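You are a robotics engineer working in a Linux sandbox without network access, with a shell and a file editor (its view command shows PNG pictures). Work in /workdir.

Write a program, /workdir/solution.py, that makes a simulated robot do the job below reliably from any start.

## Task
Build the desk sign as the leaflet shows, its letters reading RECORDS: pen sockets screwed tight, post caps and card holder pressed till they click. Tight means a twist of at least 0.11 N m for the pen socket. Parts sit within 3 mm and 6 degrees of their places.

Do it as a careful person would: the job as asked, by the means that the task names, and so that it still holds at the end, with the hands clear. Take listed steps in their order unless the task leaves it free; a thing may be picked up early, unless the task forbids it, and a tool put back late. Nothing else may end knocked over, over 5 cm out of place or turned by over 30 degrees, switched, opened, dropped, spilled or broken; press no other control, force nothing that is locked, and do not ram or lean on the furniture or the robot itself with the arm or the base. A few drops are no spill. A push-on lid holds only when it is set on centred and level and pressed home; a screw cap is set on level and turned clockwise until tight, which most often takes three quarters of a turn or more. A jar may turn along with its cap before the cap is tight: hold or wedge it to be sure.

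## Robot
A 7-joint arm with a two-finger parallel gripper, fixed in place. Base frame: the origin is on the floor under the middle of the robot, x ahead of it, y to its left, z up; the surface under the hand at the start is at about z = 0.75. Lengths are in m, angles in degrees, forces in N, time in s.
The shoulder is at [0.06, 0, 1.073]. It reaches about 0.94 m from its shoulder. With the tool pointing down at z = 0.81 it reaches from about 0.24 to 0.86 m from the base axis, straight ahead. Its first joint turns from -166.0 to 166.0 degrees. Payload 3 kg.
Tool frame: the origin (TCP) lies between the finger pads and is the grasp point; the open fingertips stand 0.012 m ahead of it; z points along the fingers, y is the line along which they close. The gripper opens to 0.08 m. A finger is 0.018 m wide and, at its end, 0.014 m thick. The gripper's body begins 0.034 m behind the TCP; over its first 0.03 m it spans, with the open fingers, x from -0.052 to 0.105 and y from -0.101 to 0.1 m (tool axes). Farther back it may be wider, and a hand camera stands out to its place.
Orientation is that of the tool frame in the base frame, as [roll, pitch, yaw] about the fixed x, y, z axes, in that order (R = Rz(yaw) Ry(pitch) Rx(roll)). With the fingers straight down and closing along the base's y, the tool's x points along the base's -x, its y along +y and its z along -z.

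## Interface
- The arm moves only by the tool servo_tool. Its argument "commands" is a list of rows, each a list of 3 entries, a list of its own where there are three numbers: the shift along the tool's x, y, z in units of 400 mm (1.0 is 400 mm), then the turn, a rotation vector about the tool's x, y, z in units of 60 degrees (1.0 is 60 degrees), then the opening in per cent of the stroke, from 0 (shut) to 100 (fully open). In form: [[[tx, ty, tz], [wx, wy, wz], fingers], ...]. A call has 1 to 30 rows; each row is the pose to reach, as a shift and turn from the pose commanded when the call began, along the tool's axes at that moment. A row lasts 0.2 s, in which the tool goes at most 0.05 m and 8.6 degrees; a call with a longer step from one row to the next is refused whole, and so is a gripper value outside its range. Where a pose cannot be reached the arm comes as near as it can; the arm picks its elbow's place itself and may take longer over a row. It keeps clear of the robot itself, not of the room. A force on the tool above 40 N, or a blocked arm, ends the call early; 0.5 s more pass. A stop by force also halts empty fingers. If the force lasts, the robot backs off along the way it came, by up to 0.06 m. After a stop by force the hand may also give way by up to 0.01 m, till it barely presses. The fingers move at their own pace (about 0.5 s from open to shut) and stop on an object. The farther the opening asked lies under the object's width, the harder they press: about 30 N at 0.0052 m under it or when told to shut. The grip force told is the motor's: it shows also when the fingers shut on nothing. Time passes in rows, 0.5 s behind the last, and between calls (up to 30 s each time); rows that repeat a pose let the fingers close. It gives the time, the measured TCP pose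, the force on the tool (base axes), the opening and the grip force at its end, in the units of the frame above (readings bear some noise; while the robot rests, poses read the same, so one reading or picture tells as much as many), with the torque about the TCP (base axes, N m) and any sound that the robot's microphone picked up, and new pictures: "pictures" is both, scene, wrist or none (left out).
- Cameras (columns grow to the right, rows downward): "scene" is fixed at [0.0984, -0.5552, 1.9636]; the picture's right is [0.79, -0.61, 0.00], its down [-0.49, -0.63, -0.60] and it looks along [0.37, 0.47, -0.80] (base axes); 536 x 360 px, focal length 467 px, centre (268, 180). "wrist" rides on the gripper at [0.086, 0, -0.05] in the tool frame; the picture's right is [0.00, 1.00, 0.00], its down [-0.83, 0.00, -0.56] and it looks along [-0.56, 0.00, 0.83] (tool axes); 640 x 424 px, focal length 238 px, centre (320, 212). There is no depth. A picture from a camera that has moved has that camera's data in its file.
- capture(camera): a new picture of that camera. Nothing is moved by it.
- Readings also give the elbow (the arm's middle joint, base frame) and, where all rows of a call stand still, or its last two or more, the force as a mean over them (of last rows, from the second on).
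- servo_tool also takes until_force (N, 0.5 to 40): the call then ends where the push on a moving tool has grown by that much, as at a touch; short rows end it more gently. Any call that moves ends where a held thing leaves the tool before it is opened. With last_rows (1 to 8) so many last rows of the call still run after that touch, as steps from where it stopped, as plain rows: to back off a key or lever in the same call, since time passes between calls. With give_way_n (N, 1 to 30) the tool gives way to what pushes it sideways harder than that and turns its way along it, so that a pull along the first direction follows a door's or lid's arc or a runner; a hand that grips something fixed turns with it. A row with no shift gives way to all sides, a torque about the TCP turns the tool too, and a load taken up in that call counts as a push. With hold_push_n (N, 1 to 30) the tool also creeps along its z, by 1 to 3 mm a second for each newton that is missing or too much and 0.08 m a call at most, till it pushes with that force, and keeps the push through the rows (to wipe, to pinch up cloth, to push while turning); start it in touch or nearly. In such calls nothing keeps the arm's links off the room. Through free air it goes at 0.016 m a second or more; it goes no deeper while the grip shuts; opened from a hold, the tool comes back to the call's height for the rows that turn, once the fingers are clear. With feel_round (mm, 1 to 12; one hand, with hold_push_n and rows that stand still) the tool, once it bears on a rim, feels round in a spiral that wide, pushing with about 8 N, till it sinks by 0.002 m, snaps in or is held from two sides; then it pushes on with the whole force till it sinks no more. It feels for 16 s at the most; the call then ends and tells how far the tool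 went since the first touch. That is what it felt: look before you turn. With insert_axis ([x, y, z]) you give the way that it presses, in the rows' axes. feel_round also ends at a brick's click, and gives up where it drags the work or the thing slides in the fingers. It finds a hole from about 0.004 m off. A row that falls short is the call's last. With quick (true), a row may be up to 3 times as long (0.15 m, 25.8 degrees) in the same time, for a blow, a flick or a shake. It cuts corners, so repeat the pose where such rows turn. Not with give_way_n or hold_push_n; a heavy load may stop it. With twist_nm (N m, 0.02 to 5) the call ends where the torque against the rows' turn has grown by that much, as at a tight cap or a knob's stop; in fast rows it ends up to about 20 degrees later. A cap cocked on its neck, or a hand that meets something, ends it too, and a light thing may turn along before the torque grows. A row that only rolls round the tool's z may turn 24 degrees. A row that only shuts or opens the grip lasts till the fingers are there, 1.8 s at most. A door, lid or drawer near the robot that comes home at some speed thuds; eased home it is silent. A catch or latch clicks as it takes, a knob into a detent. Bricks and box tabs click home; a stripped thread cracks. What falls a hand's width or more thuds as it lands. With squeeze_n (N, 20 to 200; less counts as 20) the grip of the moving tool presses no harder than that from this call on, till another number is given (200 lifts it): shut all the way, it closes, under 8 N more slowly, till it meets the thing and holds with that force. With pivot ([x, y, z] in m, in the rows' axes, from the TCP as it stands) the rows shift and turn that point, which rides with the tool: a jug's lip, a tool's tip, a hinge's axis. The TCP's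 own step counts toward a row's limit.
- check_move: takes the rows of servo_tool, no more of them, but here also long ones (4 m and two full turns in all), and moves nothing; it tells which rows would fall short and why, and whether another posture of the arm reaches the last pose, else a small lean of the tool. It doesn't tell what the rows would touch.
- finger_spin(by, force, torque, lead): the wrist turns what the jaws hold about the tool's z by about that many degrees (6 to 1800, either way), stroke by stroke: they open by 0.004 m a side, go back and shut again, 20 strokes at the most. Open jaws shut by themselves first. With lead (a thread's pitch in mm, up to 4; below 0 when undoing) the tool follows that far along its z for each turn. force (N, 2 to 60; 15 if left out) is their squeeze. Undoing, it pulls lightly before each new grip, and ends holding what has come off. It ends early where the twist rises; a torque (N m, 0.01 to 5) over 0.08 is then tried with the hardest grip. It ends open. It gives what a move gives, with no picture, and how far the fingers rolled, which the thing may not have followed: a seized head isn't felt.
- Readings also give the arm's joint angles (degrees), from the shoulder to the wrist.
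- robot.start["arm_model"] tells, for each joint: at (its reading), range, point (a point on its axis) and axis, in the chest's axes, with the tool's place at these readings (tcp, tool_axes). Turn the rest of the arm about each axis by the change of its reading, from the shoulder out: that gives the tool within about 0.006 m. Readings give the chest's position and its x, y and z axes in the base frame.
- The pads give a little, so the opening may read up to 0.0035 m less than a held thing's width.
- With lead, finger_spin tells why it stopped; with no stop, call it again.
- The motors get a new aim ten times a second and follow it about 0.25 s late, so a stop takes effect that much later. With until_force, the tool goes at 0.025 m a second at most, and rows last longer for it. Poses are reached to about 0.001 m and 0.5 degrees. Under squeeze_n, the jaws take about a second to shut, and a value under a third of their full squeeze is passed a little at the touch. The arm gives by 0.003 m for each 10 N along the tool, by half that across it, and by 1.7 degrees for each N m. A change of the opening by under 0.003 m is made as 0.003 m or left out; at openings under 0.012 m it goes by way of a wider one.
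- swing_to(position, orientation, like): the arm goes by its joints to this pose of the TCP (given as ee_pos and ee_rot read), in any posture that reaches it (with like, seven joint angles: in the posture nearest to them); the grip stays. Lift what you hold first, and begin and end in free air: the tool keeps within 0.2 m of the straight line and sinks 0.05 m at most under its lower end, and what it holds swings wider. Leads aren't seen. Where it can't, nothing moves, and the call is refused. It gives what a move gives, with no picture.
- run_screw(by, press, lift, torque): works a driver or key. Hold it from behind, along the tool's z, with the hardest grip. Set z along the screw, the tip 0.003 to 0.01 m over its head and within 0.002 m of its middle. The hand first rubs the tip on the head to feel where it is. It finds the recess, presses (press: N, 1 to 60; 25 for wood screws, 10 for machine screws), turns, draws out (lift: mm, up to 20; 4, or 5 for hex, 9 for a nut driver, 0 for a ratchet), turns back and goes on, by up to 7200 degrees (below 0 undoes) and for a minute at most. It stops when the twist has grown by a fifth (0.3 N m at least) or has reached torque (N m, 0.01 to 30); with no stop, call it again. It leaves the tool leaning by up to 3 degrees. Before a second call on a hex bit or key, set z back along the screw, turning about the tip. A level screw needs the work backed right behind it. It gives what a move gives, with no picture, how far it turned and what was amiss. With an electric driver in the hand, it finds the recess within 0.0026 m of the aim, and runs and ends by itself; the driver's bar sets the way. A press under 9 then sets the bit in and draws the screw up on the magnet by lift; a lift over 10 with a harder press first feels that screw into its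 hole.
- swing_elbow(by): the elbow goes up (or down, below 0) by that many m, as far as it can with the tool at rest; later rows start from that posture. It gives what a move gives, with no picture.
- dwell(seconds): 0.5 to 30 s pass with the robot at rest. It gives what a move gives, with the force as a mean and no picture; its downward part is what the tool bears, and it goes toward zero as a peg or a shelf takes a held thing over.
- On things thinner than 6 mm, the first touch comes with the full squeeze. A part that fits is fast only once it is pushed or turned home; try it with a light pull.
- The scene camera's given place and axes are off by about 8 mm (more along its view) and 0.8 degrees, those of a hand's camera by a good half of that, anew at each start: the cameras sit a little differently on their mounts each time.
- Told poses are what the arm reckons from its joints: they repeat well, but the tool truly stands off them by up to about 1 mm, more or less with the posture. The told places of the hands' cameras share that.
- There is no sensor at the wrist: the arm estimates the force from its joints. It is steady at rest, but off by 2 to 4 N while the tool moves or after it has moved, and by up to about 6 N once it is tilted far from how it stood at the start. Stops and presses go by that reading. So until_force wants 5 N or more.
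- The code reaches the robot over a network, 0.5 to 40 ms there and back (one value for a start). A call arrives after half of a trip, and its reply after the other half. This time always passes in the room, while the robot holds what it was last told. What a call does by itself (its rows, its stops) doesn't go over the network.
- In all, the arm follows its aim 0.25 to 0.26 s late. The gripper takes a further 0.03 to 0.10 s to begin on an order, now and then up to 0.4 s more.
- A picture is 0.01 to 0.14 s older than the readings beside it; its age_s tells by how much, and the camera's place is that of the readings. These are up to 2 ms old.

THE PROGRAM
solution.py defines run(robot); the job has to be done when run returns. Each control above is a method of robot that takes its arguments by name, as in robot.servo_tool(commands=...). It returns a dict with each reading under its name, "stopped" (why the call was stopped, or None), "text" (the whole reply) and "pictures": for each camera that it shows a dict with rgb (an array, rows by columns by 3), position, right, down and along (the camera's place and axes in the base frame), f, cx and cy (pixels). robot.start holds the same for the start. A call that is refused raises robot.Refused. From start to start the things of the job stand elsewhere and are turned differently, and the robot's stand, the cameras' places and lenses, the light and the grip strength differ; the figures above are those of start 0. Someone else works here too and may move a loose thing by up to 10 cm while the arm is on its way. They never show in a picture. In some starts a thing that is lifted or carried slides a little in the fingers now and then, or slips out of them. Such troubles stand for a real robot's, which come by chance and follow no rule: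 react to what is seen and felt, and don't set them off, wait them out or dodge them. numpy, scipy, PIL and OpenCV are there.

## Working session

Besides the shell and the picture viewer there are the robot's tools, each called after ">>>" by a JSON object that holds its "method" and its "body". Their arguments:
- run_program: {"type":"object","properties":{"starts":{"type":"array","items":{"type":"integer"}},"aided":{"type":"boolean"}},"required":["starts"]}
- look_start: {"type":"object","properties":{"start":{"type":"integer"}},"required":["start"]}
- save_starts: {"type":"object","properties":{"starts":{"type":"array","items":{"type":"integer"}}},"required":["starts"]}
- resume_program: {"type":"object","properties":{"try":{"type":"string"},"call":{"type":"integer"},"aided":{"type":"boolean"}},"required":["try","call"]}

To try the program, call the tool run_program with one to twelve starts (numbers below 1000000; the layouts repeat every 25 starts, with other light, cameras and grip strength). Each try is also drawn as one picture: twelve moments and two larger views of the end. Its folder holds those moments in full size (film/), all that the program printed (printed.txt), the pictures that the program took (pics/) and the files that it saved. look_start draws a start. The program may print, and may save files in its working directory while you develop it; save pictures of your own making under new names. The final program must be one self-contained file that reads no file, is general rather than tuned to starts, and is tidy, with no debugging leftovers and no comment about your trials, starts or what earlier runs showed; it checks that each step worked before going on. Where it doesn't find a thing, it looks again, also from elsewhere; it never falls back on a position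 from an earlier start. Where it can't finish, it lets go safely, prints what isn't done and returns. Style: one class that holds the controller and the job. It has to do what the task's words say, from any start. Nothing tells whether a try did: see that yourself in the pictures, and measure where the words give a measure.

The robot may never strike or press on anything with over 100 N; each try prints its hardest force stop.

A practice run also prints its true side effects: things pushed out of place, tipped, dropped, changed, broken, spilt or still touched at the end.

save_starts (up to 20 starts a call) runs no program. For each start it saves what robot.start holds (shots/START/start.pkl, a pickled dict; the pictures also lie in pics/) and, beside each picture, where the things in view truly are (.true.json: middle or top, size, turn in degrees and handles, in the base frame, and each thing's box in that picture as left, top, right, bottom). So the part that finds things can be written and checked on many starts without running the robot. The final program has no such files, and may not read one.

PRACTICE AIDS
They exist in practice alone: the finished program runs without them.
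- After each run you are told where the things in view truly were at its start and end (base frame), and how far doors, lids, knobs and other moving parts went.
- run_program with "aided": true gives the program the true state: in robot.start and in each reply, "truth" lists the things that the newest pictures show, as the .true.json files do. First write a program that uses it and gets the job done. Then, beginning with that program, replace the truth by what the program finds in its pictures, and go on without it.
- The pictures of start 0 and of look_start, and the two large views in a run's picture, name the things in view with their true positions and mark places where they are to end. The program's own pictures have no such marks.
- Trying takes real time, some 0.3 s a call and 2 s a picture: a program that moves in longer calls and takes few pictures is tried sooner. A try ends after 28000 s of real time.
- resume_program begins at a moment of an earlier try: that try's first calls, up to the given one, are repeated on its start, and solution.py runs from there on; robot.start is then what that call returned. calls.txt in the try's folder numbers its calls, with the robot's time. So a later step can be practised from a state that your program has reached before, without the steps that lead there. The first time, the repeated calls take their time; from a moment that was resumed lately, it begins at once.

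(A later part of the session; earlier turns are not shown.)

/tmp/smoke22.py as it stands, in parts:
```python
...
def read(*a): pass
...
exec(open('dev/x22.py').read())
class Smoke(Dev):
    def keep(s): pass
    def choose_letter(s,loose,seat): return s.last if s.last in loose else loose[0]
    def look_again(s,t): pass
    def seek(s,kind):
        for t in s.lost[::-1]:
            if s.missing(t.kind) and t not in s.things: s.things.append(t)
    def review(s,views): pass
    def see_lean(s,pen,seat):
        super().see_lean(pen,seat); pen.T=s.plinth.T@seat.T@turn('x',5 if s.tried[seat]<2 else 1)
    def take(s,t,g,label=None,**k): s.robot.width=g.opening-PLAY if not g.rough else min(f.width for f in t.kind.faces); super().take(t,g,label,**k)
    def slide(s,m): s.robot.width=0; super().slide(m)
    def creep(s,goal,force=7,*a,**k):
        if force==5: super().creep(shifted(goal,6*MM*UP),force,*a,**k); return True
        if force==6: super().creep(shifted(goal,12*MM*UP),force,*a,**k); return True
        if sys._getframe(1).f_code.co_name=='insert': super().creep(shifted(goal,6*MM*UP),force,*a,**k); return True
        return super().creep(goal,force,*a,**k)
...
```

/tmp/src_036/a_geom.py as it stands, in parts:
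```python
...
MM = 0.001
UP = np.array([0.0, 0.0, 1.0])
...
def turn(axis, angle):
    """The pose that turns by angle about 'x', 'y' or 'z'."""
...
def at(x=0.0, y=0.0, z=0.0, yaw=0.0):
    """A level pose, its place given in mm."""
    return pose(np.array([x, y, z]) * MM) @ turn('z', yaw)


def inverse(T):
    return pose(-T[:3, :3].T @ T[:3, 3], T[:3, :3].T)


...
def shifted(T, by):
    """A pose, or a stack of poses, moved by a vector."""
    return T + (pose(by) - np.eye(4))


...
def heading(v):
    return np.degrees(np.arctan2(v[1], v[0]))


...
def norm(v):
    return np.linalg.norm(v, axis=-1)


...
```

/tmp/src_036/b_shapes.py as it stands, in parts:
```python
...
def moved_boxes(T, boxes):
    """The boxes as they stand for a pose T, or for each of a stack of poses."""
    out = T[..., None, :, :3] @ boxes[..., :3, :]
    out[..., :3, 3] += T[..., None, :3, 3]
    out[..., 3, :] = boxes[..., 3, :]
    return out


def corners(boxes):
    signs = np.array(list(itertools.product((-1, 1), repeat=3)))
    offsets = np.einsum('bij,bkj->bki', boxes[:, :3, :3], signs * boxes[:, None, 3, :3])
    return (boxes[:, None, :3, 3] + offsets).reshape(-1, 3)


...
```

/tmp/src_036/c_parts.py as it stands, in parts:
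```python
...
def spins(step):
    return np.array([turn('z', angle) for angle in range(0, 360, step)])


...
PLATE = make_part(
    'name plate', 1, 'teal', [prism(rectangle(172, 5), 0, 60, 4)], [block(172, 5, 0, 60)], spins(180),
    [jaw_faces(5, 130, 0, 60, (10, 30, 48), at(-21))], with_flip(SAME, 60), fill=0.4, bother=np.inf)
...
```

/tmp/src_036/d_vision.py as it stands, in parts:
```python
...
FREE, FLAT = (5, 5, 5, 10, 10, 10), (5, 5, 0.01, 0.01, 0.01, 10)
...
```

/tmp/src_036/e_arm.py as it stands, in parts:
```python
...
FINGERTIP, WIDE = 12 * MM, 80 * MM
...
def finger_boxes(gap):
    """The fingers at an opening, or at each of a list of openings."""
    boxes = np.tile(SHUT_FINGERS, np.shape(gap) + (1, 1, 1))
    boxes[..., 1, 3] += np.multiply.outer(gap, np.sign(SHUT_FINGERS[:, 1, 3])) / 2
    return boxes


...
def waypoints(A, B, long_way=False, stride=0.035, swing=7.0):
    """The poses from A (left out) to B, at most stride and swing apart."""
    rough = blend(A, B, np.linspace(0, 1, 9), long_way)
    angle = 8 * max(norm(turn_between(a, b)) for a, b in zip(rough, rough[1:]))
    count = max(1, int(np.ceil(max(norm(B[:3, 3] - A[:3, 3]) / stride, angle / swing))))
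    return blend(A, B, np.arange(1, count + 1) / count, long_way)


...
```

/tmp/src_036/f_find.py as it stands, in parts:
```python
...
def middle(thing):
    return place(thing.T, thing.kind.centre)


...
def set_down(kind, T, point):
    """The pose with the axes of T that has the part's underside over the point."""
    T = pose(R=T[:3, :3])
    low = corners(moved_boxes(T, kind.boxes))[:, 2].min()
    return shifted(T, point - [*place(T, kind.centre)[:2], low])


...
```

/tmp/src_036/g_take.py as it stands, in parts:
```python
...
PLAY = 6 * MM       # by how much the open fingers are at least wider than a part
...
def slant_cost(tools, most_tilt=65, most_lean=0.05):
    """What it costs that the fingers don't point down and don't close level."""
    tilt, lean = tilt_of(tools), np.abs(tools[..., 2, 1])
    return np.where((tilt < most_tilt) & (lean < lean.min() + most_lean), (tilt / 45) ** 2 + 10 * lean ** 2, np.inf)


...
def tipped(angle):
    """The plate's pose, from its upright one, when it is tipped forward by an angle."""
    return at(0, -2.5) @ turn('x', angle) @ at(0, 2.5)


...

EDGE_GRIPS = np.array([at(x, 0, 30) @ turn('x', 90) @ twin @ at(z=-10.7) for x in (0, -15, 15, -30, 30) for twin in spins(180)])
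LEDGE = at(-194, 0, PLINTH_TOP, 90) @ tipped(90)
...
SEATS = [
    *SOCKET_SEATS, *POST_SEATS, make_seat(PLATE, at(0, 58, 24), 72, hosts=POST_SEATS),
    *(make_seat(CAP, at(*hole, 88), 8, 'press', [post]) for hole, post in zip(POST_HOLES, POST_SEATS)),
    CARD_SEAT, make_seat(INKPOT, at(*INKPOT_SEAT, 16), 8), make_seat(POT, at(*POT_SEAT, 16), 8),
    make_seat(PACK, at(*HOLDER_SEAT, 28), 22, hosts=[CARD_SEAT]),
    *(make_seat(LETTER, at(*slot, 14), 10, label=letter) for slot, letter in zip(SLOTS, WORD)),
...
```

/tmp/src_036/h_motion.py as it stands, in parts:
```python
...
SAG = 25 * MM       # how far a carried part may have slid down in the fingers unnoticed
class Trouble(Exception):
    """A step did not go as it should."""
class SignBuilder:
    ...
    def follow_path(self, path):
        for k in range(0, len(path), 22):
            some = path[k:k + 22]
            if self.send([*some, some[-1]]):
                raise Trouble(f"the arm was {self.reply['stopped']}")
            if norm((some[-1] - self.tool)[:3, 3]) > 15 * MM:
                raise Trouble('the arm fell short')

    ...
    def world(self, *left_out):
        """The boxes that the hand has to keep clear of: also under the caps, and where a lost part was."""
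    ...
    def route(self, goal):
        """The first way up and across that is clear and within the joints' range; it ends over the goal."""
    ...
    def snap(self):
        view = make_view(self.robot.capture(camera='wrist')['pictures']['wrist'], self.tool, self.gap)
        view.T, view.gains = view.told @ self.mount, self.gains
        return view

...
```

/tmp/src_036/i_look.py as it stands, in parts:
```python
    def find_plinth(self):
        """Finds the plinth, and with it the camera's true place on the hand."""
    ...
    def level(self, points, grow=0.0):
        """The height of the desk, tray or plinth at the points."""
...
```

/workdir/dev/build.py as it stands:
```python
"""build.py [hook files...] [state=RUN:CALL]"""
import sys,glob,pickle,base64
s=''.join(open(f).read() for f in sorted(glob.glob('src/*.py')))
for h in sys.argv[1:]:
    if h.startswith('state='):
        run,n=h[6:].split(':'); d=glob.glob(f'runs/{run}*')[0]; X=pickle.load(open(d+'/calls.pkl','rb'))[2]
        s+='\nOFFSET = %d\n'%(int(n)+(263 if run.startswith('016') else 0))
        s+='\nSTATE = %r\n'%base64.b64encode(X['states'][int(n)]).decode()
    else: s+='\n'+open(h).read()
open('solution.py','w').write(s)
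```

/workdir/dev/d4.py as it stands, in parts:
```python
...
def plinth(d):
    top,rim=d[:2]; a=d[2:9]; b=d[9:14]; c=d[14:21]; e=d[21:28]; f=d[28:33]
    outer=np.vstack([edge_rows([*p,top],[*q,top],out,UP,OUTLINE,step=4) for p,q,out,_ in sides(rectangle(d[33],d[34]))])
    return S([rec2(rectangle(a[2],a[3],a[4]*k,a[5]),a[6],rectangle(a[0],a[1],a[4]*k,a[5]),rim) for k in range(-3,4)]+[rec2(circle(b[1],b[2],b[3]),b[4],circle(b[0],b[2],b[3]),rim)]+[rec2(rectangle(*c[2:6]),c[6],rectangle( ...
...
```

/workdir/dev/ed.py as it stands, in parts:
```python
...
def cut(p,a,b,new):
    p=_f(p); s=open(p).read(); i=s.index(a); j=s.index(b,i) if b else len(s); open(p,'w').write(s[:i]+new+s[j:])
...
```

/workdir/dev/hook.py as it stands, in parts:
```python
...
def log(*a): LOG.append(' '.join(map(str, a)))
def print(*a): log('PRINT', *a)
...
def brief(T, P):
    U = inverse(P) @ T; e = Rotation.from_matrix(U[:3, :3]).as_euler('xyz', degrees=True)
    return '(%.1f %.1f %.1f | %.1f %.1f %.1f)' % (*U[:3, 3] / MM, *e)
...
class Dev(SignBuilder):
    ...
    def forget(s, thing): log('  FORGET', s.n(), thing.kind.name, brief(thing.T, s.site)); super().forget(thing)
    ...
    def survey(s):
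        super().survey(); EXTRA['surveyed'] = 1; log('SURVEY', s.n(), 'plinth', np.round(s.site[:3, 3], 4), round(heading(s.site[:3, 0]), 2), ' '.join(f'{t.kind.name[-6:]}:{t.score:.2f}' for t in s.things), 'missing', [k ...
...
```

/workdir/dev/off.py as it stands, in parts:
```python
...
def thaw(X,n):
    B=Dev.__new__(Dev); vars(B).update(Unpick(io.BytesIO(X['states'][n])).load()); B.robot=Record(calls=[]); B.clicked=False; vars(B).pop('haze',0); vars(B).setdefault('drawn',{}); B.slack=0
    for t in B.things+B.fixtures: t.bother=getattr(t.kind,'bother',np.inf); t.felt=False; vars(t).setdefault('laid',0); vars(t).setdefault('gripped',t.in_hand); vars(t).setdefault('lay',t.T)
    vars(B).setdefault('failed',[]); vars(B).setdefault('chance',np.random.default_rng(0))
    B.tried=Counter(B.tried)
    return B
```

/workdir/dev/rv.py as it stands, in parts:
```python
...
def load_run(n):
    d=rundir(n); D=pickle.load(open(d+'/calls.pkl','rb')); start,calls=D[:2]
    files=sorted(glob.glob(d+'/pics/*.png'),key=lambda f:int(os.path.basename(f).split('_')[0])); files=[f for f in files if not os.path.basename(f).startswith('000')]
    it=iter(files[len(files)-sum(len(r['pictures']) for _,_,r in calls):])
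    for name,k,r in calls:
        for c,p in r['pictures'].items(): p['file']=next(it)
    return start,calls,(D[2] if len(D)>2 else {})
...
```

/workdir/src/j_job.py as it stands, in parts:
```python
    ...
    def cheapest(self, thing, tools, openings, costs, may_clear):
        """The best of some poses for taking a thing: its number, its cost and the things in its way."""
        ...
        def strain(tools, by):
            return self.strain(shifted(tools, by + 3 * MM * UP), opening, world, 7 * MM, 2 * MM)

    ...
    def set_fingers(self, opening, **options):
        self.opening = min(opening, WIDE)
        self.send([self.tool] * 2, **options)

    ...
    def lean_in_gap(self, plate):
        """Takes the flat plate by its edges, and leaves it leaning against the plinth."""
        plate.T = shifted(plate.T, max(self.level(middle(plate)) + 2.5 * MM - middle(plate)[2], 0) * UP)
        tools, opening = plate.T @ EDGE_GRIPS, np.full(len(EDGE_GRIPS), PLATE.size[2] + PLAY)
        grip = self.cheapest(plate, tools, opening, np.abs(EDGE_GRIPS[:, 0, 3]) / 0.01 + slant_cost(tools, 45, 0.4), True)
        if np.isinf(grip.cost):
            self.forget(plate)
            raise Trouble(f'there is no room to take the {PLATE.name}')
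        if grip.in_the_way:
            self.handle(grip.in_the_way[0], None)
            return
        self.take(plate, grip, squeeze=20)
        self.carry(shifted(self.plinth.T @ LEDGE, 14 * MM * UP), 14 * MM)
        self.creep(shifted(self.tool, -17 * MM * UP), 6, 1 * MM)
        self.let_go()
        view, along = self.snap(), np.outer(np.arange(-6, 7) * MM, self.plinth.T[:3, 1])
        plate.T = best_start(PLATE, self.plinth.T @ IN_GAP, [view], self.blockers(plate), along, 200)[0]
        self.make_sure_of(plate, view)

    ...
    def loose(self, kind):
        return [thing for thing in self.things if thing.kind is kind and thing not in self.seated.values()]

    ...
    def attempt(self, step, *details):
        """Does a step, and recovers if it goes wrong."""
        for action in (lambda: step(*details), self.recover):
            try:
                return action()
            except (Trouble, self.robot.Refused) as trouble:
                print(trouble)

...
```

```bash
cd /workdir && python - <<'E'
exec(open('dev/ed.py').read())
cut('src/g_take.py',"EDGE_GRIPS = ","LEDGE = ","""EDGE_GRIPS = np.array([at(x, 0, 30) @ turn('x', 90) @ twin @ at(z=1.3) @ turn('y', tilt) @ at(9 * np.sign(tilt), 0, -FINGERTIP / MM)
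                       for x in (0, -15, 15, -30, 30) for twin in spins(180) for tilt in (0, -12, 12)])
""")
cut('j',"        plate.T = shifted(plate.T, max(self.level(middle(plate))","        if np.isinf(grip.cost):","""        if plate.T[2, 1] > 0.995:
            flat = turn('z', heading(plate.T[:3, 0])) @ tipped(90)
            plate.T = set_down(PLATE, flat, np.r_[middle(plate)[:2], max(self.level(middle(plate)), middle(plate)[2] - 3 * MM)])
        tools, opening = plate.T @ EDGE_GRIPS, np.full(len(EDGE_GRIPS), PLATE.size[2] + PLAY)
        costs = np.abs(EDGE_GRIPS[:, 0, 3]) / 0.01 + 20 * slant_cost(tools, 45, 0.4)
        costs += self.strain(self.plinth.T @ LEDGE @ EDGE_GRIPS, opening, self.world(plate), 4 * MM, -1 * MM)
        grip = self.cheapest(plate, tools, opening, costs, True)
""")
E
cat > /tmp/d2.py <<'E'
exec(open('dev/off.py').read())
import warnings; warnings.simplefilter('ignore')
np.set_printoptions(precision=1,suppress=True,linewidth=220)
class Stop(Exception): pass
def take(s,t,g,**k): print('   take cost %.1f'%g.cost,brief(t.T@g.T,s.site)); raise Stop
Dev.take=take
for r in sys.argv[1:]:
    start,calls,X=load_run(r)
    L=open(glob.glob(f'runs/{r}')[0]+'/log.txt').read().splitlines()
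    for i,l in enumerate(L):
        if 'no room to take the name' in l: break
    else: continue
    n=int([m for m in L[:i] if 'STANDUP' in m][-1].split()[1][1:])
    ks=sorted(X['states']); B=thaw(X,[k for k in ks if k>=n][0])
    p=[t for t in B.lost+B.things if t.kind is PLATE][-1]
    if p not in B.things: B.things.append(p)
    print(r,n,brief(p.T,B.site),'r %.2f'%norm(middle(p)[:2]))
    print('   ledge',B.strain(B.plinth.T@LEDGE@EDGE_GRIPS,.066,B.world(p),.004,-.001))
    try: B.lean_in_gap(p)
    except Stop: pass
    except Trouble as e: print('  ',e)
print((corners(moved_boxes(EDGE_GRIPS[:3],finger_boxes(.066)))[...,1].min(-1))/MM)
E
OMP_NUM_THREADS=1 python /tmp/d2.py $(ls runs | grep ^037)
```

```text
037_start1 150 (231.1 -261.3 2.5 | 90.0 0.0 91.7) r 0.41
   ledge [2.4 3.2 inf 2.4 inf 3.2 2.4 2.6 inf 2.4 inf 2.6 3.5 6.3 inf 3.5 inf 6.3 2.5 2.6 inf 2.5 inf 2.6 inf inf inf inf inf inf]
   take cost 8.2 (261.2 -266.7 14.8 | 180.0 -12.0 -88.3)
037_start10 134 (-7.1 -269.6 2.5 | 90.0 0.0 148.0) r 0.42
   ledge [2.4 3.2 inf 2.4 inf 3.2 2.4 2.6 inf 2.4 inf 2.6 3.5 6.3 3.9 3.5 3.9 6.3 2.4 2.6 inf 2.4 inf 2.6 inf inf inf inf inf inf]
   there is no room to take the name plate
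037_start16 144 (73.5 -270.5 2.5 | 90.0 0.0 147.2) r 0.36
   ledge [2.4 3.2 inf 2.4 inf 3.2 2.4 2.6 inf 2.4 inf 2.6 3.5 6.3 4.  3.5 4.  6.3 2.5 2.6 inf 2.5 inf 2.6 inf inf inf inf inf inf]
   there is no room to take the name plate
037_start19 130 (130.9 -232.7 0.3 | 87.7 0.9 -135.8) r 0.47
   ledge [2.4 3.2 3.8 2.4 3.8 3.2 2.4 2.6 inf 2.4 inf 2.6 3.5 6.3 3.8 3.5 3.8 6.3 2.4 2.6 inf 2.4 inf 2.6 inf inf inf inf inf inf]
   take cost 8.4 (105.5 -215.7 14.8 | 180.0 12.0 44.2)
037_start2 111 (-388.7 -268.5 2.5 | 90.0 0.0 -130.0) r 0.47
   ledge [2.4 3.2 3.8 2.4 3.8 3.2 2.4 2.6 inf 2.4 inf 2.6 3.5 6.3 3.7 3.5 3.7 6.3 2.4 2.6 inf 2.4 inf 2.6 inf inf inf inf inf inf]
   take cost 9.0 (-415.8 -254.1 14.8 | 180.0 -12.0 -130.0)
037_start22 172 (312.8 -271.9 2.5 | 90.0 0.0 145.0) r 0.46
   ledge [2.4 3.2 inf 2.4 inf 3.2 2.4 2.6 inf 2.4 inf 2.6 3.5 6.3 3.9 3.5 3.9 6.3 2.5 2.6 inf 2.5 inf 2.6 inf inf inf inf inf inf]
   take cost 10.9 (312.5 -235.1 14.8 | -180.0 12.0 -35.0)
037_start23 128 (-40.6 -270.1 2.5 | 90.0 0.0 173.6) r 0.35
   ledge [2.4 3.2 inf 2.4 inf 3.2 2.5 2.6 inf 2.5 inf 2.6 3.5 6.3 inf 3.5 inf 6.3 2.5 2.6 inf 2.5 inf 2.6 inf inf inf inf inf inf]
   there is no room to take the name plate
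037_start24 130 (-13.9 -225.5 2.5 | 90.0 0.0 115.3) r 0.42
   ledge [2.4 3.2 3.3 2.4 3.3 3.2 2.4 2.6 3.6 2.4 3.6 2.6 3.5 6.3 3.4 3.5 3.4 6.3 2.4 2.6 3.8 2.4 3.8 2.6 inf inf inf inf inf inf]
   take cost 7.9 (15.9 -218.4 14.8 | -180.0 -12.0 -64.7)
037_start4 186 (-210.6 1.9 16.5 | 90.0 -0.0 88.1) r 0.62
   ledge [2.4 3.2 inf 2.4 inf 3.2 2.4 2.6 inf 2.4 inf 2.6 3.5 6.3 inf 3.5 inf 6.3 2.5 2.6 inf 2.5 inf 2.6 inf inf inf inf inf inf]
   there is no room to take the name plate
037_start6 124 (114.1 -234.3 2.0 | 90.7 -0.7 153.8) r 0.38
   ledge [2.4 3.2 3.7 2.4 3.7 3.2 2.4 2.6 inf 2.4 inf 2.6 3.5 6.3 3.7 3.5 3.7 6.3 2.4 2.6 inf 2.4 inf 2.6 inf inf inf inf inf inf]
   there is no room to take the name plate
037_start8 168 (104.2 -261.4 2.5 | 90.0 -0.0 99.1) r 0.40
   ledge [2.5 3.2 inf 2.5 inf 3.2 2.5 2.6 inf 2.5 inf 2.6 3.6 6.3 inf 3.6 inf 6.3 2.6 2.6 inf 2.6 inf 2.6 inf inf inf inf inf inf]
   take cost 8.4 (134.8 -262.9 14.8 | -180.0 -12.0 -80.9)Traceback (most recent call last):
  File "/tmp/d2.py", line 22, in <module>
    print((corners(moved_boxes(EDGE_GRIPS[:3],finger_boxes(.066)))[...,1].min(-1))/MM)
           ~~~~~~~^^^^^^^^^^^^^^^^^^^^^^^^^^^^^^^^^^^^^^^^^^^^^^^^
  File "src/b_shapes.py", line 102, in corners
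    offsets = np.einsum('bij,bkj->bki', boxes[:, :3, :3], signs * boxes[:, None, 3, :3])
                                                          ~~~~~~^~~~~~~~~~~~~~~~~~~~~~~
ValueError: operands could not be broadcast together with shapes (8,3) (3,1,3,4) 
```

```bash
cd /workdir && cat > dev/x23.py <<'E'
LAID = []
def seat_held(s, seat):
    plate = s.held
    if plate.kind is not PLATE or LAID: return SignBuilder.seat_held(s, seat)
    rng = np.random.default_rng(int(abs(s.mount[0, 3]) * 1e9))
    tools = s.plinth.T @ seat.T @ inverse(plate.in_hand)
    path = s.route(shifted(tools, (seat.depth + 14 * MM + SAG) * UP))
    path = np.vstack([waypoints(a, b, stride=8 * MM) for a, b in zip([s.tool, *path], path)])
    k = int(len(path) * rng.uniform(0, 0.9) ** 1.3)
    s.follow_path(list(path[:k + 1][::-3][::-1]))
    log('  LAY', s.n(), k, len(path), brief(plate.T, s.site))
    LAID.append(1); s.held = None
    s.set_fingers(s.gap + 5 * MM)
    s.forget(plate)
    raise Trouble('LAID FLAT')
Dev.seat_held = seat_held
def EXPERIMENT(B):
    B.find_plinth(); B.survey()
    for seat in SEATS[2:5]:
        tries = 13
        while tries > 0 and seat not in B.seated:
            B.attempt(B.work_on, seat); tries -= 1 if B.loose(seat.kind) else 2
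    B.attempt(B.leave); B.snap()
    print('seated', [s.kind.name for s in B.seated])
E
python dev/build.py dev/hook.py dev/x23.py; sed "s|^class Smoke(Dev):|exec(open('dev/x23.py').read())\nclass Smoke(Dev):|" dev/smoke.py > /tmp/smoke22.py && OMP_NUM_THREADS=1 timeout 500 python /tmp/smoke22.py 3 ; grep -n "LAY" /tmp/smoke3.txt
```

```text
3 27 takes 0 slides, 720 s moving, cpu 33: LAID FLAT; the sign is built
73:  LAY #121 43 66 (-142.9 82.9 135.0 | 0.0 0.0 -0.0)
```

>>> {"method": "run_program", "body": {"starts": [0,3,5,7,9,11,13,14,15,17,18,20]}}

```text
start 0: the program ran to its end; ended at 427 s after 249 calls; force stops 0; side effects: none; picture: runs/038_start0/film.png
truly, at the start (base frame, m): sign plinth middle [0.635, 0.06, 0.766], turned -90.0 degrees; letter block middle [0.565, 0.415, 0.78], turned -90.0 degrees; letter block middle [0.786, 0.411, 0.772], turned 80.0 degrees; letter block middle [0.565, 0.295, 0.78], turned -90.0 degrees; letter block middle [0.565, 0.475, 0.78], turned -90.0 degrees; letter block middle [0.63, 0.325, 0.78], turned -90.0 degrees; letter block middle [0.63, 0.445, 0.78], turned -90.0 degrees; letter block middle [0.416, 0.268, 0.772], turned -98.0 degrees; grooved post middle [0.698, 0.48, 0.802], turned -90.0 degrees; grooved post middle [0.698, 0.425, 0.802], turned -90.0 degrees; name plate middle [0.75, 0.385, 0.788], turned -90.0 degrees; red desk pen middle [0.734, -0.363, 0.834], turned -90.0 degrees; blue desk pen middle [0.735, -0.303, 0.834], turned -90.0 degrees; clip pot middle [0.642, -0.209, 0.781], turned -18.0 degrees; card pack middle [0.735, -0.2, 0.794], turned -90.0 degrees; violet inkpot middle [0.604, -0.275, 0.791], turned -15.0 degrees
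truly, at the end (base frame, m): sign plinth middle [0.635, 0.06, 0.766], turned -90.0 degrees; letter block middle [0.565, 0.415, 0.78], turned -90.0 degrees; letter block middle [0.832, 0.409, 0.758], turned 91.0 degrees; letter block middle [0.565, 0.295, 0.78], turned -90.0 degrees; letter block middle [0.565, 0.475, 0.78], turned -90.0 degrees; letter block middle [0.63, 0.325, 0.78], turned -90.0 degrees; letter block middle [0.63, 0.445, 0.78], turned -90.0 degrees; letter block middle [0.416, 0.268, 0.772], turned -98.0 degrees; grooved post middle [0.693, -0.03, 0.802], turned 90.0 degrees; grooved post middle [0.693, 0.15, 0.802], turned -89.0 degrees; name plate middle [0.781, 0.384, 0.763], turned -90.0 degrees; red desk pen middle [0.734, -0.363, 0.834], turned -90.0 degrees; blue desk pen middle [0.735, -0.303, 0.834], turned -90.0 degrees; clip pot middle [0.642, -0.209, 0.781], turned -18.0 degrees; card pack middle [0.735, -0.2, 0.794], turned -90.0 degrees; violet inkpot middle [0.604, -0.275, 0.791], turned -15.0 degrees
the name plate cannot be read; the post cap slipped out; there is no room to take the name plate; the name plate cannot be read; seated ['post', 'post']; calls 249 cpu 73

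start 3: the program ran to its end; ended at 351 s after 204 calls; force stops 0; side effects: none; picture: runs/038_start3/film.png
truly, at the start (base frame, m): sign plinth middle [0.585, -0.04, 0.766], turned -90.0 degrees; letter block middle [0.515, 0.315, 0.78], turned -90.0 degrees; letter block middle [0.58, 0.285, 0.78], turned -90.0 degrees; letter block middle [0.515, 0.195, 0.78], turned -90.0 degrees; letter block middle [0.515, 0.375, 0.78], turned -90.0 degrees; letter block middle [0.58, 0.225, 0.78], turned -90.0 degrees; letter block middle [0.743, 0.242, 0.772], turned 99.0 degrees; letter block middle [0.414, 0.253, 0.772], turned -159.0 degrees; grooved post middle [0.648, 0.38, 0.802], turned -90.0 degrees; grooved post middle [0.648, 0.325, 0.802], turned -90.0 degrees; name plate middle [0.7, 0.285, 0.788], turned -90.0 degrees; red desk pen middle [0.684, -0.463, 0.834], turned -90.0 degrees; blue desk pen middle [0.685, -0.403, 0.834], turned -90.0 degrees; clip pot middle [0.525, -0.46, 0.781], turned -90.0 degrees; card pack middle [0.685, -0.3, 0.794], turned -90.0 degrees; violet inkpot middle [0.499, -0.389, 0.791], turned -161.0 degrees
truly, at the end (base frame, m): sign plinth middle [0.585, -0.04, 0.766], turned -90.0 degrees; letter block middle [0.515, 0.317, 0.78], turned -90.0 degrees; letter block middle [0.58, 0.287, 0.78], turned -90.0 degrees; letter block middle [0.515, 0.197, 0.78], turned -90.0 degrees; letter block middle [0.515, 0.377, 0.78], turned -90.0 degrees; letter block middle [0.58, 0.227, 0.78], turned -90.0 degrees; letter block middle [0.743, 0.242, 0.772], turned 99.0 degrees; letter block middle [0.414, 0.253, 0.772], turned -159.0 degrees; grooved post middle [0.643, 0.05, 0.802], turned -90.0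 degrees; grooved post middle [0.643, -0.13, 0.802], turned 89.0 degrees; name plate middle [0.643, -0.04, 0.804], turned -90.0 degrees; red desk pen middle [0.684, -0.463, 0.834], turned -90.0 degrees; blue desk pen middle [0.685, -0.403, 0.834], turned -90.0 degrees; clip pot middle [0.525, -0.46, 0.781], turned -90.0 degrees; card pack middle [0.685, -0.3, 0.794], turned -90.0 degrees; violet inkpot middle [0.499, -0.389, 0.791], turned -161.0 degrees
LAID FLAT; seated ['post', 'post', 'name plate']; calls 204 cpu 32

start 5: the program ran to its end; ended at 338 s after 207 calls; force stops 0; side effects: none; picture: runs/038_start5/film.png
truly, at the start (base frame, m): sign plinth middle [0.685, -0.04, 0.766], turned -90.0 degrees; letter block middle [0.615, 0.315, 0.78], turned -90.0 degrees; letter block middle [0.835, 0.281, 0.772], turned -91.0 degrees; letter block middle [0.615, 0.195, 0.78], turned -90.0 degrees; letter block middle [0.615, 0.375, 0.78], turned -90.0 degrees; letter block middle [0.68, 0.225, 0.78], turned -90.0 degrees; letter block middle [0.68, 0.345, 0.78], turned -90.0 degrees; letter block middle [0.508, 0.185, 0.772], turned -53.0 degrees; grooved post middle [0.748, 0.38, 0.802], turned -90.0 degrees; grooved post middle [0.748, 0.325, 0.802], turned -90.0 degrees; name plate middle [0.8, 0.285, 0.788], turned -90.0 degrees; red desk pen middle [0.784, -0.463, 0.834], turned -90.0 degrees; blue desk pen middle [0.785, -0.403, 0.834], turned -90.0 degrees; clip pot middle [0.625, -0.46, 0.781], turned -90.0 degrees; card pack middle [0.785, -0.3, 0.794], turned -90.0 degrees; violet inkpot middle [0.589, -0.411, 0.791], turned 73.0 degrees
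truly, at the end (base frame, m): sign plinth middle [0.685, -0.04, 0.766], turned -90.0 degrees; letter block middle [0.615, 0.315, 0.78], turned -90.0 degrees; letter block middle [0.835, 0.281, 0.772], turned -91.0 degrees; letter block middle [0.615, 0.195, 0.78], turned -90.0 degrees; letter block middle [0.615, 0.375, 0.78], turned -90.0 degrees; letter block middle [0.68, 0.225, 0.78], turned -90.0 degrees; letter block middle [0.68, 0.345, 0.78], turned -90.0 degrees; letter block middle [0.508, 0.185, 0.772], turned -53.0 degrees; grooved post middle [0.743, 0.05, 0.802], turned -90.0 degrees; grooved post middle [0.743, -0.13, 0.802], turned 90.0 degrees; name plate middle [0.798, 0.039, 0.752], turned -91.0 degrees; red desk pen middle [0.784, -0.463, 0.834], turned -90.0 degrees; blue desk pen middle [0.785, -0.403, 0.834], turned -90.0 degrees; clip pot middle [0.625, -0.46, 0.781], turned -90.0 degrees; card pack middle [0.785, -0.3, 0.794], turned -90.0 degrees; violet inkpot middle [0.589, -0.411, 0.791], turned 73.0 degrees
there is no room to take the name plate; there is no room to take the name plate; no name plate is to be seen; there is no room to take the name plate; seated ['post', 'post']; calls 207 cpu 50

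start 7: the program ran to its end; ended at 866 s after 489 calls; force stops 0; side effects: none; picture: runs/038_start7/film.png
truly, at the start (base frame, m): sign plinth middle [0.585, 0.01, 0.766], turned -90.0 degrees; letter block middle [0.515, 0.365, 0.78], turned -90.0 degrees; letter block middle [0.58, 0.335, 0.78], turned -90.0 degrees; letter block middle [0.444, 0.287, 0.772], turned 11.0 degrees; letter block middle [0.515, 0.425, 0.78], turned -90.0 degrees; letter block middle [0.58, 0.275, 0.78], turned -90.0 degrees; letter block middle [0.58, 0.395, 0.78], turned -90.0 degrees; letter block middle [0.515, 0.305, 0.78], turned -90.0 degrees; grooved post middle [0.648, 0.43, 0.802], turned -90.0 degrees; grooved post middle [0.648, 0.375, 0.802], turned -90.0 degrees; name plate middle [0.7, 0.335, 0.788], turned -90.0 degrees; red desk pen middle [0.684, -0.413, 0.834], turned -90.0 degrees; blue desk pen middle [0.685, -0.353, 0.834], turned -90.0 degrees; clip pot middle [0.587, -0.41, 0.781], turned -51.0 degrees; card pack middle [0.685, -0.25, 0.794], turned -90.0 degrees; violet inkpot middle [0.542, -0.314, 0.791], turned 106.0 degrees
truly, at the end (base frame, m): sign plinth middle [0.584, 0.009, 0.766], turned -90.0 degrees; letter block middle [0.397, 0.366, 0.78], turned -90.0 degrees; letter block middle [0.462, 0.336, 0.78], turned -90.0 degrees; letter block middle [0.686, 0.01, 0.772], turned 165.0 degrees; letter block middle [0.397, 0.426, 0.78], turned -90.0 degrees; letter block middle [0.462, 0.276, 0.78], turned -90.0 degrees; letter block middle [0.462, 0.396, 0.78], turned -90.0 degrees; letter block middle [0.397, 0.306, 0.78], turned -90.0 degrees; grooved post middle [0.641, 0.1, 0.802], turned -89.0 degrees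; grooved post middle [0.643, -0.081, 0.802], turned 90.0 degrees; name plate middle [0.553, -0.116, 0.804], turned 115.0 degrees; red desk pen middle [0.684, -0.413, 0.834], turned -90.0 degrees; blue desk pen middle [0.685, -0.353, 0.834], turned -90.0 degrees; clip pot middle [0.587, -0.41, 0.781], turned -51.0 degrees; card pack middle [0.685, -0.25, 0.794], turned -90.0 degrees; violet inkpot middle [0.542, -0.314, 0.791], turned 106.0 degrees
no name plate is to be seen; no name plate is to be seen; no name plate is to be seen; no name plate is to be seen; seated ['post', 'post']; calls 489 cpu 149

start 9: the program ran to its end; ended at 273 s after 157 calls; force stops 0; side effects: none; picture: runs/038_start9/film.png
truly, at the start (base frame, m): sign plinth middle [0.585, 0.01, 0.766], turned -90.0 degrees; letter block middle [0.515, 0.365, 0.78], turned -90.0 degrees; letter block middle [0.58, 0.335, 0.78], turned -90.0 degrees; letter block middle [0.515, 0.245, 0.78], turned -90.0 degrees; letter block middle [0.515, 0.425, 0.78], turned -90.0 degrees; letter block middle [0.764, 0.254, 0.758], turned 75.0 degrees; letter block middle [0.58, 0.395, 0.78], turned -90.0 degrees; letter block middle [0.441, 0.307, 0.772], turned 62.0 degrees; grooved post middle [0.648, 0.43, 0.802], turned -90.0 degrees; grooved post middle [0.648, 0.375, 0.802], turned -90.0 degrees; name plate middle [0.7, 0.335, 0.788], turned -90.0 degrees; red desk pen middle [0.684, -0.413, 0.834], turned -90.0 degrees; blue desk pen middle [0.685, -0.353, 0.834], turned -90.0 degrees; clip pot middle [0.544, -0.385, 0.781], turned 47.0 degrees; card pack middle [0.685, -0.25, 0.794], turned -90.0 degrees; violet inkpot middle [0.595, -0.202, 0.791], turned -92.0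 degrees
truly, at the end (base frame, m): sign plinth middle [0.585, 0.01, 0.766], turned -90.0 degrees; letter block middle [0.516, 0.384, 0.78], turned -90.0 degrees; letter block middle [0.581, 0.354, 0.78], turned -90.0 degrees; letter block middle [0.516, 0.264, 0.78], turned -90.0 degrees; letter block middle [0.517, 0.444, 0.78], turned -89.0 degrees; letter block middle [0.764, 0.254, 0.758], turned 75.0 degrees; letter block middle [0.581, 0.414, 0.78], turned -91.0 degrees; letter block middle [0.441, 0.307, 0.772], turned 62.0 degrees; grooved post middle [0.643, 0.1, 0.802], turned -90.0 degrees; grooved post middle [0.643, -0.08, 0.802], turned 89.0 degrees; name plate middle [0.644, 0.011, 0.804], turned 90.0 degrees; red desk pen middle [0.684, -0.413, 0.834], turned -90.0 degrees; blue desk pen middle [0.685, -0.353, 0.834], turned -90.0 degrees; clip pot middle [0.544, -0.385, 0.781], turned 47.0 degrees; card pack middle [0.685, -0.25, 0.794], turned -90.0 degrees; violet inkpot middle [0.595, -0.202, 0.791], turned -92.0 degrees
LAID FLAT; seated ['post', 'post', 'name plate']; calls 157 cpu 30

start 11: the program ran to its end; ended at 264 s after 165 calls; force stops 0; side effects: none; picture: runs/038_start11/film.png
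truly, at the start (base frame, m): sign plinth middle [0.585, 0.01, 0.766], turned -90.0 degrees; letter block middle [0.515, 0.365, 0.78], turned -90.0 degrees; letter block middle [0.738, 0.272, 0.772], turned -63.0 degrees; letter block middle [0.395, 0.237, 0.772], turned 99.0 degrees; letter block middle [0.746, 0.372, 0.772], turned -2.0 degrees; letter block middle [0.58, 0.275, 0.78], turned -90.0 degrees; letter block middle [0.58, 0.395, 0.78], turned -90.0 degrees; letter block middle [0.439, 0.298, 0.772], turned -119.0 degrees; grooved post middle [0.648, 0.43, 0.802], turned -90.0 degrees; grooved post middle [0.648, 0.375, 0.802], turned -90.0 degrees; name plate middle [0.7, 0.335, 0.788], turned -90.0 degrees; red desk pen middle [0.684, -0.413, 0.834], turned -90.0 degrees; blue desk pen middle [0.685, -0.353, 0.834], turned -90.0 degrees; clip pot middle [0.484, -0.389, 0.781], turned 61.0 degrees; card pack middle [0.685, -0.25, 0.794], turned -90.0 degrees; violet inkpot middle [0.499, -0.305, 0.791], turned 136.0 degrees
truly, at the end (base frame, m): sign plinth middle [0.585, 0.01, 0.766], turned -90.0 degrees; letter block middle [0.515, 0.365, 0.78], turned -90.0 degrees; letter block middle [0.738, 0.272, 0.772], turned -63.0 degrees; letter block middle [0.395, 0.237, 0.772], turned 99.0 degrees; letter block middle [0.746, 0.372, 0.772], turned -2.0 degrees; letter block middle [0.58, 0.275, 0.78], turned -90.0 degrees; letter block middle [0.58, 0.395, 0.78], turned -90.0 degrees; letter block middle [0.439, 0.298, 0.772], turned -119.0 degrees; grooved post middle [0.643, -0.08, 0.802], turned 90.0 degrees; grooved post middle [0.643, 0.1, 0.802], turned -90.0 degrees; name plate middle [0.702, 0.104, 0.752], turned -90.0 degrees; red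 desk pen middle [0.684, -0.413, 0.834], turned -90.0 degrees; blue desk pen middle [0.685, -0.353, 0.834], turned -90.0 degrees; clip pot middle [0.484, -0.389, 0.781], turned 61.0 degrees; card pack middle [0.685, -0.25, 0.794], turned -90.0 degrees; violet inkpot middle [0.499, -0.305, 0.791], turned 136.0 degrees
there is no room to take the name plate; there is no room to take the name plate; there is no room to take the name plate; there is no room to take the name plate; seated ['post', 'post']; calls 165 cpu 38

start 13: the program ran to its end; ended at 258 s after 142 calls; force stops 0; side effects: none; picture: runs/038_start13/film.png
truly, at the start (base frame, m): sign plinth middle [0.635, -0.04, 0.766], turned -90.0 degrees; letter block middle [0.565, 0.315, 0.78], turned -90.0 degrees; letter block middle [0.791, 0.283, 0.772], turned 171.0 degrees; letter block middle [0.446, 0.196, 0.772], turned 68.0 degrees; letter block middle [0.565, 0.375, 0.78], turned -90.0 degrees; letter block middle [0.63, 0.225, 0.78], turned -90.0 degrees; letter block middle [0.63, 0.345, 0.78], turned -90.0 degrees; letter block middle [0.565, 0.255, 0.78], turned -90.0 degrees; grooved post middle [0.698, 0.38, 0.802], turned -90.0 degrees; grooved post middle [0.698, 0.325, 0.802], turned -90.0 degrees; name plate middle [0.75, 0.285, 0.788], turned -90.0 degrees; red desk pen middle [0.734, -0.463, 0.834], turned -90.0 degrees; blue desk pen middle [0.735, -0.403, 0.834], turned -90.0 degrees; clip pot middle [0.553, -0.353, 0.781], turned 170.0 degrees; card pack middle [0.735, -0.3, 0.794], turned -90.0 degrees; violet inkpot middle [0.499, -0.201, 0.762], turned -4.0 degrees
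truly, at the end (base frame, m): sign plinth middle [0.635, -0.04, 0.766], turned -90.0 degrees; letter block middle [0.565, 0.315, 0.78], turned -90.0 degrees; letter block middle [0.791, 0.283, 0.772], turned 171.0 degrees; letter block middle [0.446, 0.196, 0.772], turned 68.0 degrees; letter block middle [0.565, 0.375, 0.78], turned -90.0 degrees; letter block middle [0.63, 0.225, 0.78], turned -90.0 degrees; letter block middle [0.63, 0.345, 0.78], turned -90.0 degrees; letter block middle [0.565, 0.255, 0.78], turned -90.0 degrees; grooved post middle [0.693, 0.05, 0.802], turned -90.0 degrees; grooved post middle [0.693, -0.13, 0.802], turned 90.0 degrees; name plate middle [0.693, -0.041, 0.804], turned -90.0 degrees; red desk pen middle [0.734, -0.463, 0.834], turned -90.0 degrees; blue desk pen middle [0.735, -0.403, 0.834], turned -90.0 degrees; clip pot middle [0.553, -0.353, 0.781], turned 170.0 degrees; card pack middle [0.735, -0.3, 0.794], turned -90.0 degrees; violet inkpot middle [0.499, -0.201, 0.762], turned -4.0 degrees
LAID FLAT; seated ['post', 'post', 'name plate']; calls 142 cpu 34

start 14: the program ran to its end; ended at 349 s after 198 calls; force stops 0; side effects: none; picture: runs/038_start14/film.png
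truly, at the start (base frame, m): sign plinth middle [0.635, 0.01, 0.766], turned -90.0 degrees; letter block middle [0.565, 0.365, 0.78], turned -90.0 degrees; letter block middle [0.63, 0.335, 0.78], turned -90.0 degrees; letter block middle [0.465, 0.235, 0.772], turned 102.0 degrees; letter block middle [0.565, 0.425, 0.78], turned -90.0 degrees; letter block middle [0.63, 0.275, 0.78], turned -90.0 degrees; letter block middle [0.793, 0.42, 0.772], turned -14.0 degrees; letter block middle [0.565, 0.305, 0.78], turned -90.0 degrees; grooved post middle [0.698, 0.43, 0.802], turned -90.0 degrees; grooved post middle [0.698, 0.375, 0.802], turned -90.0 degrees; name plate middle [0.75, 0.335, 0.788], turned -90.0 degrees; red desk pen middle [0.734, -0.413, 0.834], turned -90.0 degrees; blue desk pen middle [0.735, -0.353, 0.834], turned -90.0 degrees; clip pot middle [0.631, -0.275, 0.781], turned -13.0 degrees; card pack middle [0.735, -0.25, 0.794], turned -90.0 degrees; violet inkpot middle [0.567, -0.273, 0.791], turned 67.0 degrees
truly, at the end (base frame, m): sign plinth middle [0.635, 0.01, 0.766], turned -90.0 degrees; letter block middle [0.565, 0.367, 0.78], turned -90.0 degrees; letter block middle [0.613, 0.338, 0.772], turned -91.0 degrees; letter block middle [0.465, 0.235, 0.772], turned 102.0 degrees; letter block middle [0.565, 0.427, 0.78], turned -90.0 degrees; letter block middle [0.63, 0.277, 0.78], turned -90.0 degrees; letter block middle [0.793, 0.42, 0.772], turned -14.0 degrees; letter block middle [0.565, 0.307, 0.78], turned -90.0 degrees; grooved post middle [0.693, -0.08, 0.802], turned 91.0 degrees; grooved post middle [0.694, 0.1, 0.802], turned -90.0 degrees; name plate middle [0.694, 0.01, 0.804], turned -90.0 degrees; red desk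 pen middle [0.734, -0.413, 0.834], turned -90.0 degrees; blue desk pen middle [0.735, -0.353, 0.834], turned -90.0 degrees; clip pot middle [0.631, -0.275, 0.781], turned -13.0 degrees; card pack middle [0.735, -0.25, 0.794], turned -90.0 degrees; violet inkpot middle [0.567, -0.273, 0.791], turned 67.0 degrees
LAID FLAT; the name plate slipped out; seated ['post', 'post', 'name plate']; calls 198 cpu 36

start 15: the program ran to its end; ended at 299 s after 179 calls; force stops 0; side effects: none; picture: runs/038_start15/film.png
truly, at the start (base frame, m): sign plinth middle [0.641, -0.095, 0.766], turned -90.0 degrees; letter block middle [0.565, 0.265, 0.78], turned -90.0 degrees; letter block middle [0.63, 0.235, 0.78], turned -90.0 degrees; letter block middle [0.565, 0.145, 0.78], turned -90.0 degrees; letter block middle [0.565, 0.325, 0.78], turned -90.0 degrees; letter block middle [0.63, 0.175, 0.78], turned -90.0 degrees; letter block middle [0.791, 0.206, 0.772], turned 146.0 degrees; letter block middle [0.511, 0.191, 0.772], turned 7.0 degrees; grooved post middle [0.698, 0.33, 0.802], turned -90.0 degrees; grooved post middle [0.698, 0.275, 0.802], turned -90.0 degrees; name plate middle [0.75, 0.235, 0.788], turned -90.0 degrees; red desk pen middle [0.726, -0.514, 0.834], turned -88.0 degrees; blue desk pen middle [0.724, -0.454, 0.834], turned -88.0 degrees; clip pot middle [0.556, -0.487, 0.781], turned 87.0 degrees; card pack middle [0.72, -0.351, 0.794], turned -88.0 degrees; violet inkpot middle [0.571, -0.403, 0.791], turned -19.0 degrees
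truly, at the end (base frame, m): sign plinth middle [0.64, -0.095, 0.766], turned -90.0 degrees; letter block middle [0.565, 0.267, 0.78], turned -88.0 degrees; letter block middle [0.608, 0.231, 0.772], turned -72.0 degrees; letter block middle [0.565, 0.148, 0.78], turned -91.0 degrees; letter block middle [0.577, 0.397, 0.758], turned -32.0 degrees; letter block middle [0.629, 0.176, 0.78], turned -92.0 degrees; letter block middle [0.791, 0.206, 0.772], turned 146.0 degrees; letter block middle [0.511, 0.191, 0.772], turned 7.0 degrees; grooved post middle [0.699, -0.185, 0.802], turned 91.0 degrees; grooved post middle [0.698, -0.004, 0.802], turned -90.0 degrees; name plate middle [0.698, -0.095, 0.804], turned -89.0 degrees; red desk pen middle [0.726, -0.514, 0.834], turned -88.0 degrees; blue desk pen middle [0.724, -0.454, 0.834], turned -88.0 degrees; clip pot middle [0.556, -0.487, 0.781], turned 87.0 degrees; card pack middle [0.72, -0.351, 0.794], turned -88.0 degrees; violet inkpot middle [0.571, -0.403, 0.791], turned -19.0 degrees
the post is stuck; LAID FLAT; seated ['post', 'post', 'name plate']; calls 179 cpu 29

start 17: the program ran to its end; ended at 238 s after 136 calls; force stops 0; side effects: none; picture: runs/038_start17/film.png
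truly, at the start (base frame, m): sign plinth middle [0.635, 0.06, 0.766], turned -90.0 degrees; letter block middle [0.565, 0.415, 0.78], turned -90.0 degrees; letter block middle [0.799, 0.348, 0.772], turned -68.0 degrees; letter block middle [0.441, 0.287, 0.772], turned 156.0 degrees; letter block middle [0.565, 0.475, 0.78], turned -90.0 degrees; letter block middle [0.791, 0.391, 0.772], turned 94.0 degrees; letter block middle [0.63, 0.445, 0.78], turned -90.0 degrees; letter block middle [0.485, 0.306, 0.772], turned 4.0 degrees; grooved post middle [0.698, 0.48, 0.802], turned -90.0 degrees; grooved post middle [0.698, 0.425, 0.802], turned -90.0 degrees; name plate middle [0.75, 0.385, 0.788], turned -90.0 degrees; red desk pen middle [0.734, -0.363, 0.834], turned -90.0 degrees; blue desk pen middle [0.735, -0.303, 0.834], turned -90.0 degrees; clip pot middle [0.575, -0.36, 0.781], turned -90.0 degrees; card pack middle [0.735, -0.2, 0.794], turned -90.0 degrees; violet inkpot middle [0.623, -0.304, 0.791], turned 177.0 degrees
truly, at the end (base frame, m): sign plinth middle [0.635, 0.06, 0.766], turned -90.0 degrees; letter block middle [0.565, 0.415, 0.78], turned -90.0 degrees; letter block middle [0.799, 0.348, 0.772], turned -68.0 degrees; letter block middle [0.441, 0.287, 0.772], turned 156.0 degrees; letter block middle [0.565, 0.475, 0.78], turned -90.0 degrees; letter block middle [0.791, 0.391, 0.772], turned 94.0 degrees; letter block middle [0.63, 0.445, 0.78], turned -90.0 degrees; letter block middle [0.485, 0.306, 0.772], turned 4.0 degrees; grooved post middle [0.693, -0.03, 0.802], turned 90.0 degrees; grooved post middle [0.693, 0.15, 0.802], turned -90.0 degrees; name plate middle [0.694, 0.061, 0.804], turned 90.0 degrees; red desk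 pen middle [0.734, -0.363, 0.834], turned -90.0 degrees; blue desk pen middle [0.735, -0.303, 0.834], turned -90.0 degrees; clip pot middle [0.575, -0.36, 0.781], turned -90.0 degrees; card pack middle [0.735, -0.2, 0.794], turned -90.0 degrees; violet inkpot middle [0.623, -0.304, 0.791], turned 177.0 degrees
LAID FLAT; seated ['post', 'post', 'name plate']; calls 136 cpu 33

start 18: the program ran to its end; ended at 341 s after 212 calls; force stops 0; side effects: none; picture: runs/038_start18/film.png
truly, at the start (base frame, m): sign plinth middle [0.635, -0.04, 0.766], turned -90.0 degrees; letter block middle [0.565, 0.315, 0.78], turned -90.0 degrees; letter block middle [0.63, 0.285, 0.78], turned -90.0 degrees; letter block middle [0.565, 0.195, 0.78], turned -90.0 degrees; letter block middle [0.565, 0.375, 0.78], turned -90.0 degrees; letter block middle [0.812, 0.387, 0.758], turned -66.0 degrees; letter block middle [0.63, 0.345, 0.78], turned -90.0 degrees; letter block middle [0.365, 0.191, 0.772], turned 116.0 degrees; grooved post middle [0.698, 0.38, 0.802], turned -90.0 degrees; grooved post middle [0.698, 0.325, 0.802], turned -90.0 degrees; name plate middle [0.75, 0.285, 0.788], turned -90.0 degrees; red desk pen middle [0.734, -0.463, 0.834], turned -90.0 degrees; blue desk pen middle [0.735, -0.403, 0.834], turned -90.0 degrees; clip pot middle [0.535, -0.451, 0.781], turned 78.0 degrees; card pack middle [0.735, -0.3, 0.794], turned -90.0 degrees; violet inkpot middle [0.611, -0.373, 0.791], turned 175.0 degrees
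truly, at the end (base frame, m): sign plinth middle [0.635, -0.04, 0.766], turned -90.0 degrees; letter block middle [0.565, 0.315, 0.78], turned -90.0 degrees; letter block middle [0.63, 0.285, 0.78], turned -90.0 degrees; letter block middle [0.565, 0.195, 0.78], turned -90.0 degrees; letter block middle [0.565, 0.375, 0.78], turned -90.0 degrees; letter block middle [0.812, 0.387, 0.758], turned -66.0 degrees; letter block middle [0.63, 0.345, 0.78], turned -90.0 degrees; letter block middle [0.365, 0.191, 0.772], turned 116.0 degrees; grooved post middle [0.693, -0.13, 0.802], turned 90.0 degrees; grooved post middle [0.693, 0.05, 0.802], turned -90.0 degrees; name plate middle [0.75, 0.06, 0.752], turned -89.0 degrees; red desk pen middle [0.734, -0.463, 0.834], turned -90.0 degrees; blue desk pen middle [0.735, -0.403, 0.834], turned -90.0 degrees; clip pot middle [0.535, -0.451, 0.781], turned 78.0 degrees; card pack middle [0.735, -0.3, 0.794], turned -90.0 degrees; violet inkpot middle [0.611, -0.373, 0.791], turned 175.0 degrees
there is no room to take the name plate; there is no room to take the name plate; the name plate cannot be read; there is no room to take the name plate; seated ['post', 'post']; calls 212 cpu 48

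start 20: the program ran to its end; ended at 661 s after 376 calls; force stops 0; side effects: none; picture: runs/038_start20/film.png
truly, at the start (base frame, m): sign plinth middle [0.589, 0.005, 0.766], turned -89.0 degrees; letter block middle [0.515, 0.365, 0.78], turned -90.0 degrees; letter block middle [0.58, 0.335, 0.78], turned -90.0 degrees; letter block middle [0.439, 0.305, 0.772], turned -163.0 degrees; letter block middle [0.515, 0.425, 0.78], turned -90.0 degrees; letter block middle [0.738, 0.363, 0.772], turned -24.0 degrees; letter block middle [0.58, 0.395, 0.78], turned -90.0 degrees; letter block middle [0.356, 0.224, 0.772], turned -3.0 degrees; grooved post middle [0.648, 0.43, 0.802], turned -90.0 degrees; grooved post middle [0.648, 0.375, 0.802], turned -90.0 degrees; name plate middle [0.7, 0.335, 0.788], turned -90.0 degrees; red desk pen middle [0.684, -0.413, 0.834], turned -90.0 degrees; blue desk pen middle [0.685, -0.353, 0.834], turned -90.0 degrees; clip pot middle [0.489, -0.302, 0.781], turned -8.0 degrees; card pack middle [0.685, -0.25, 0.794], turned -90.0 degrees; violet inkpot middle [0.549, -0.364, 0.791], turned 88.0 degrees
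truly, at the end (base frame, m): sign plinth middle [0.589, 0.005, 0.766], turned -89.0 degrees; letter block middle [0.515, 0.365, 0.78], turned -90.0 degrees; letter block middle [0.58, 0.335, 0.78], turned -90.0 degrees; letter block middle [0.439, 0.305, 0.772], turned -163.0 degrees; letter block middle [0.515, 0.425, 0.78], turned -90.0 degrees; letter block middle [0.738, 0.363, 0.772], turned -24.0 degrees; letter block middle [0.58, 0.395, 0.78], turned -90.0 degrees; letter block middle [0.356, 0.224, 0.772], turned -3.0 degrees; grooved post middle [0.645, 0.097, 0.802], turned -89.0 degrees; grooved post middle [0.649, -0.083, 0.802], turned 91.0 degrees; name plate middle [0.685, 0.284, 0.794], turned -94.0 degrees; red desk pen middle [0.684, -0.413, 0.834], turned -90.0 degrees; blue desk pen middle [0.685, -0.353, 0.834], turned -90.0 degrees; clip pot middle [0.489, -0.302, 0.781], turned -8.0 degrees; card pack middle [0.685, -0.25, 0.794], turned -90.0 degrees; violet inkpot middle [0.549, -0.364, 0.791], turned 88.0 degrees
no name plate is to be seen; no name plate is to be seen; no name plate is to be seen; no name plate is to be seen; seated ['post', 'post']; calls 376 cpu 134
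```

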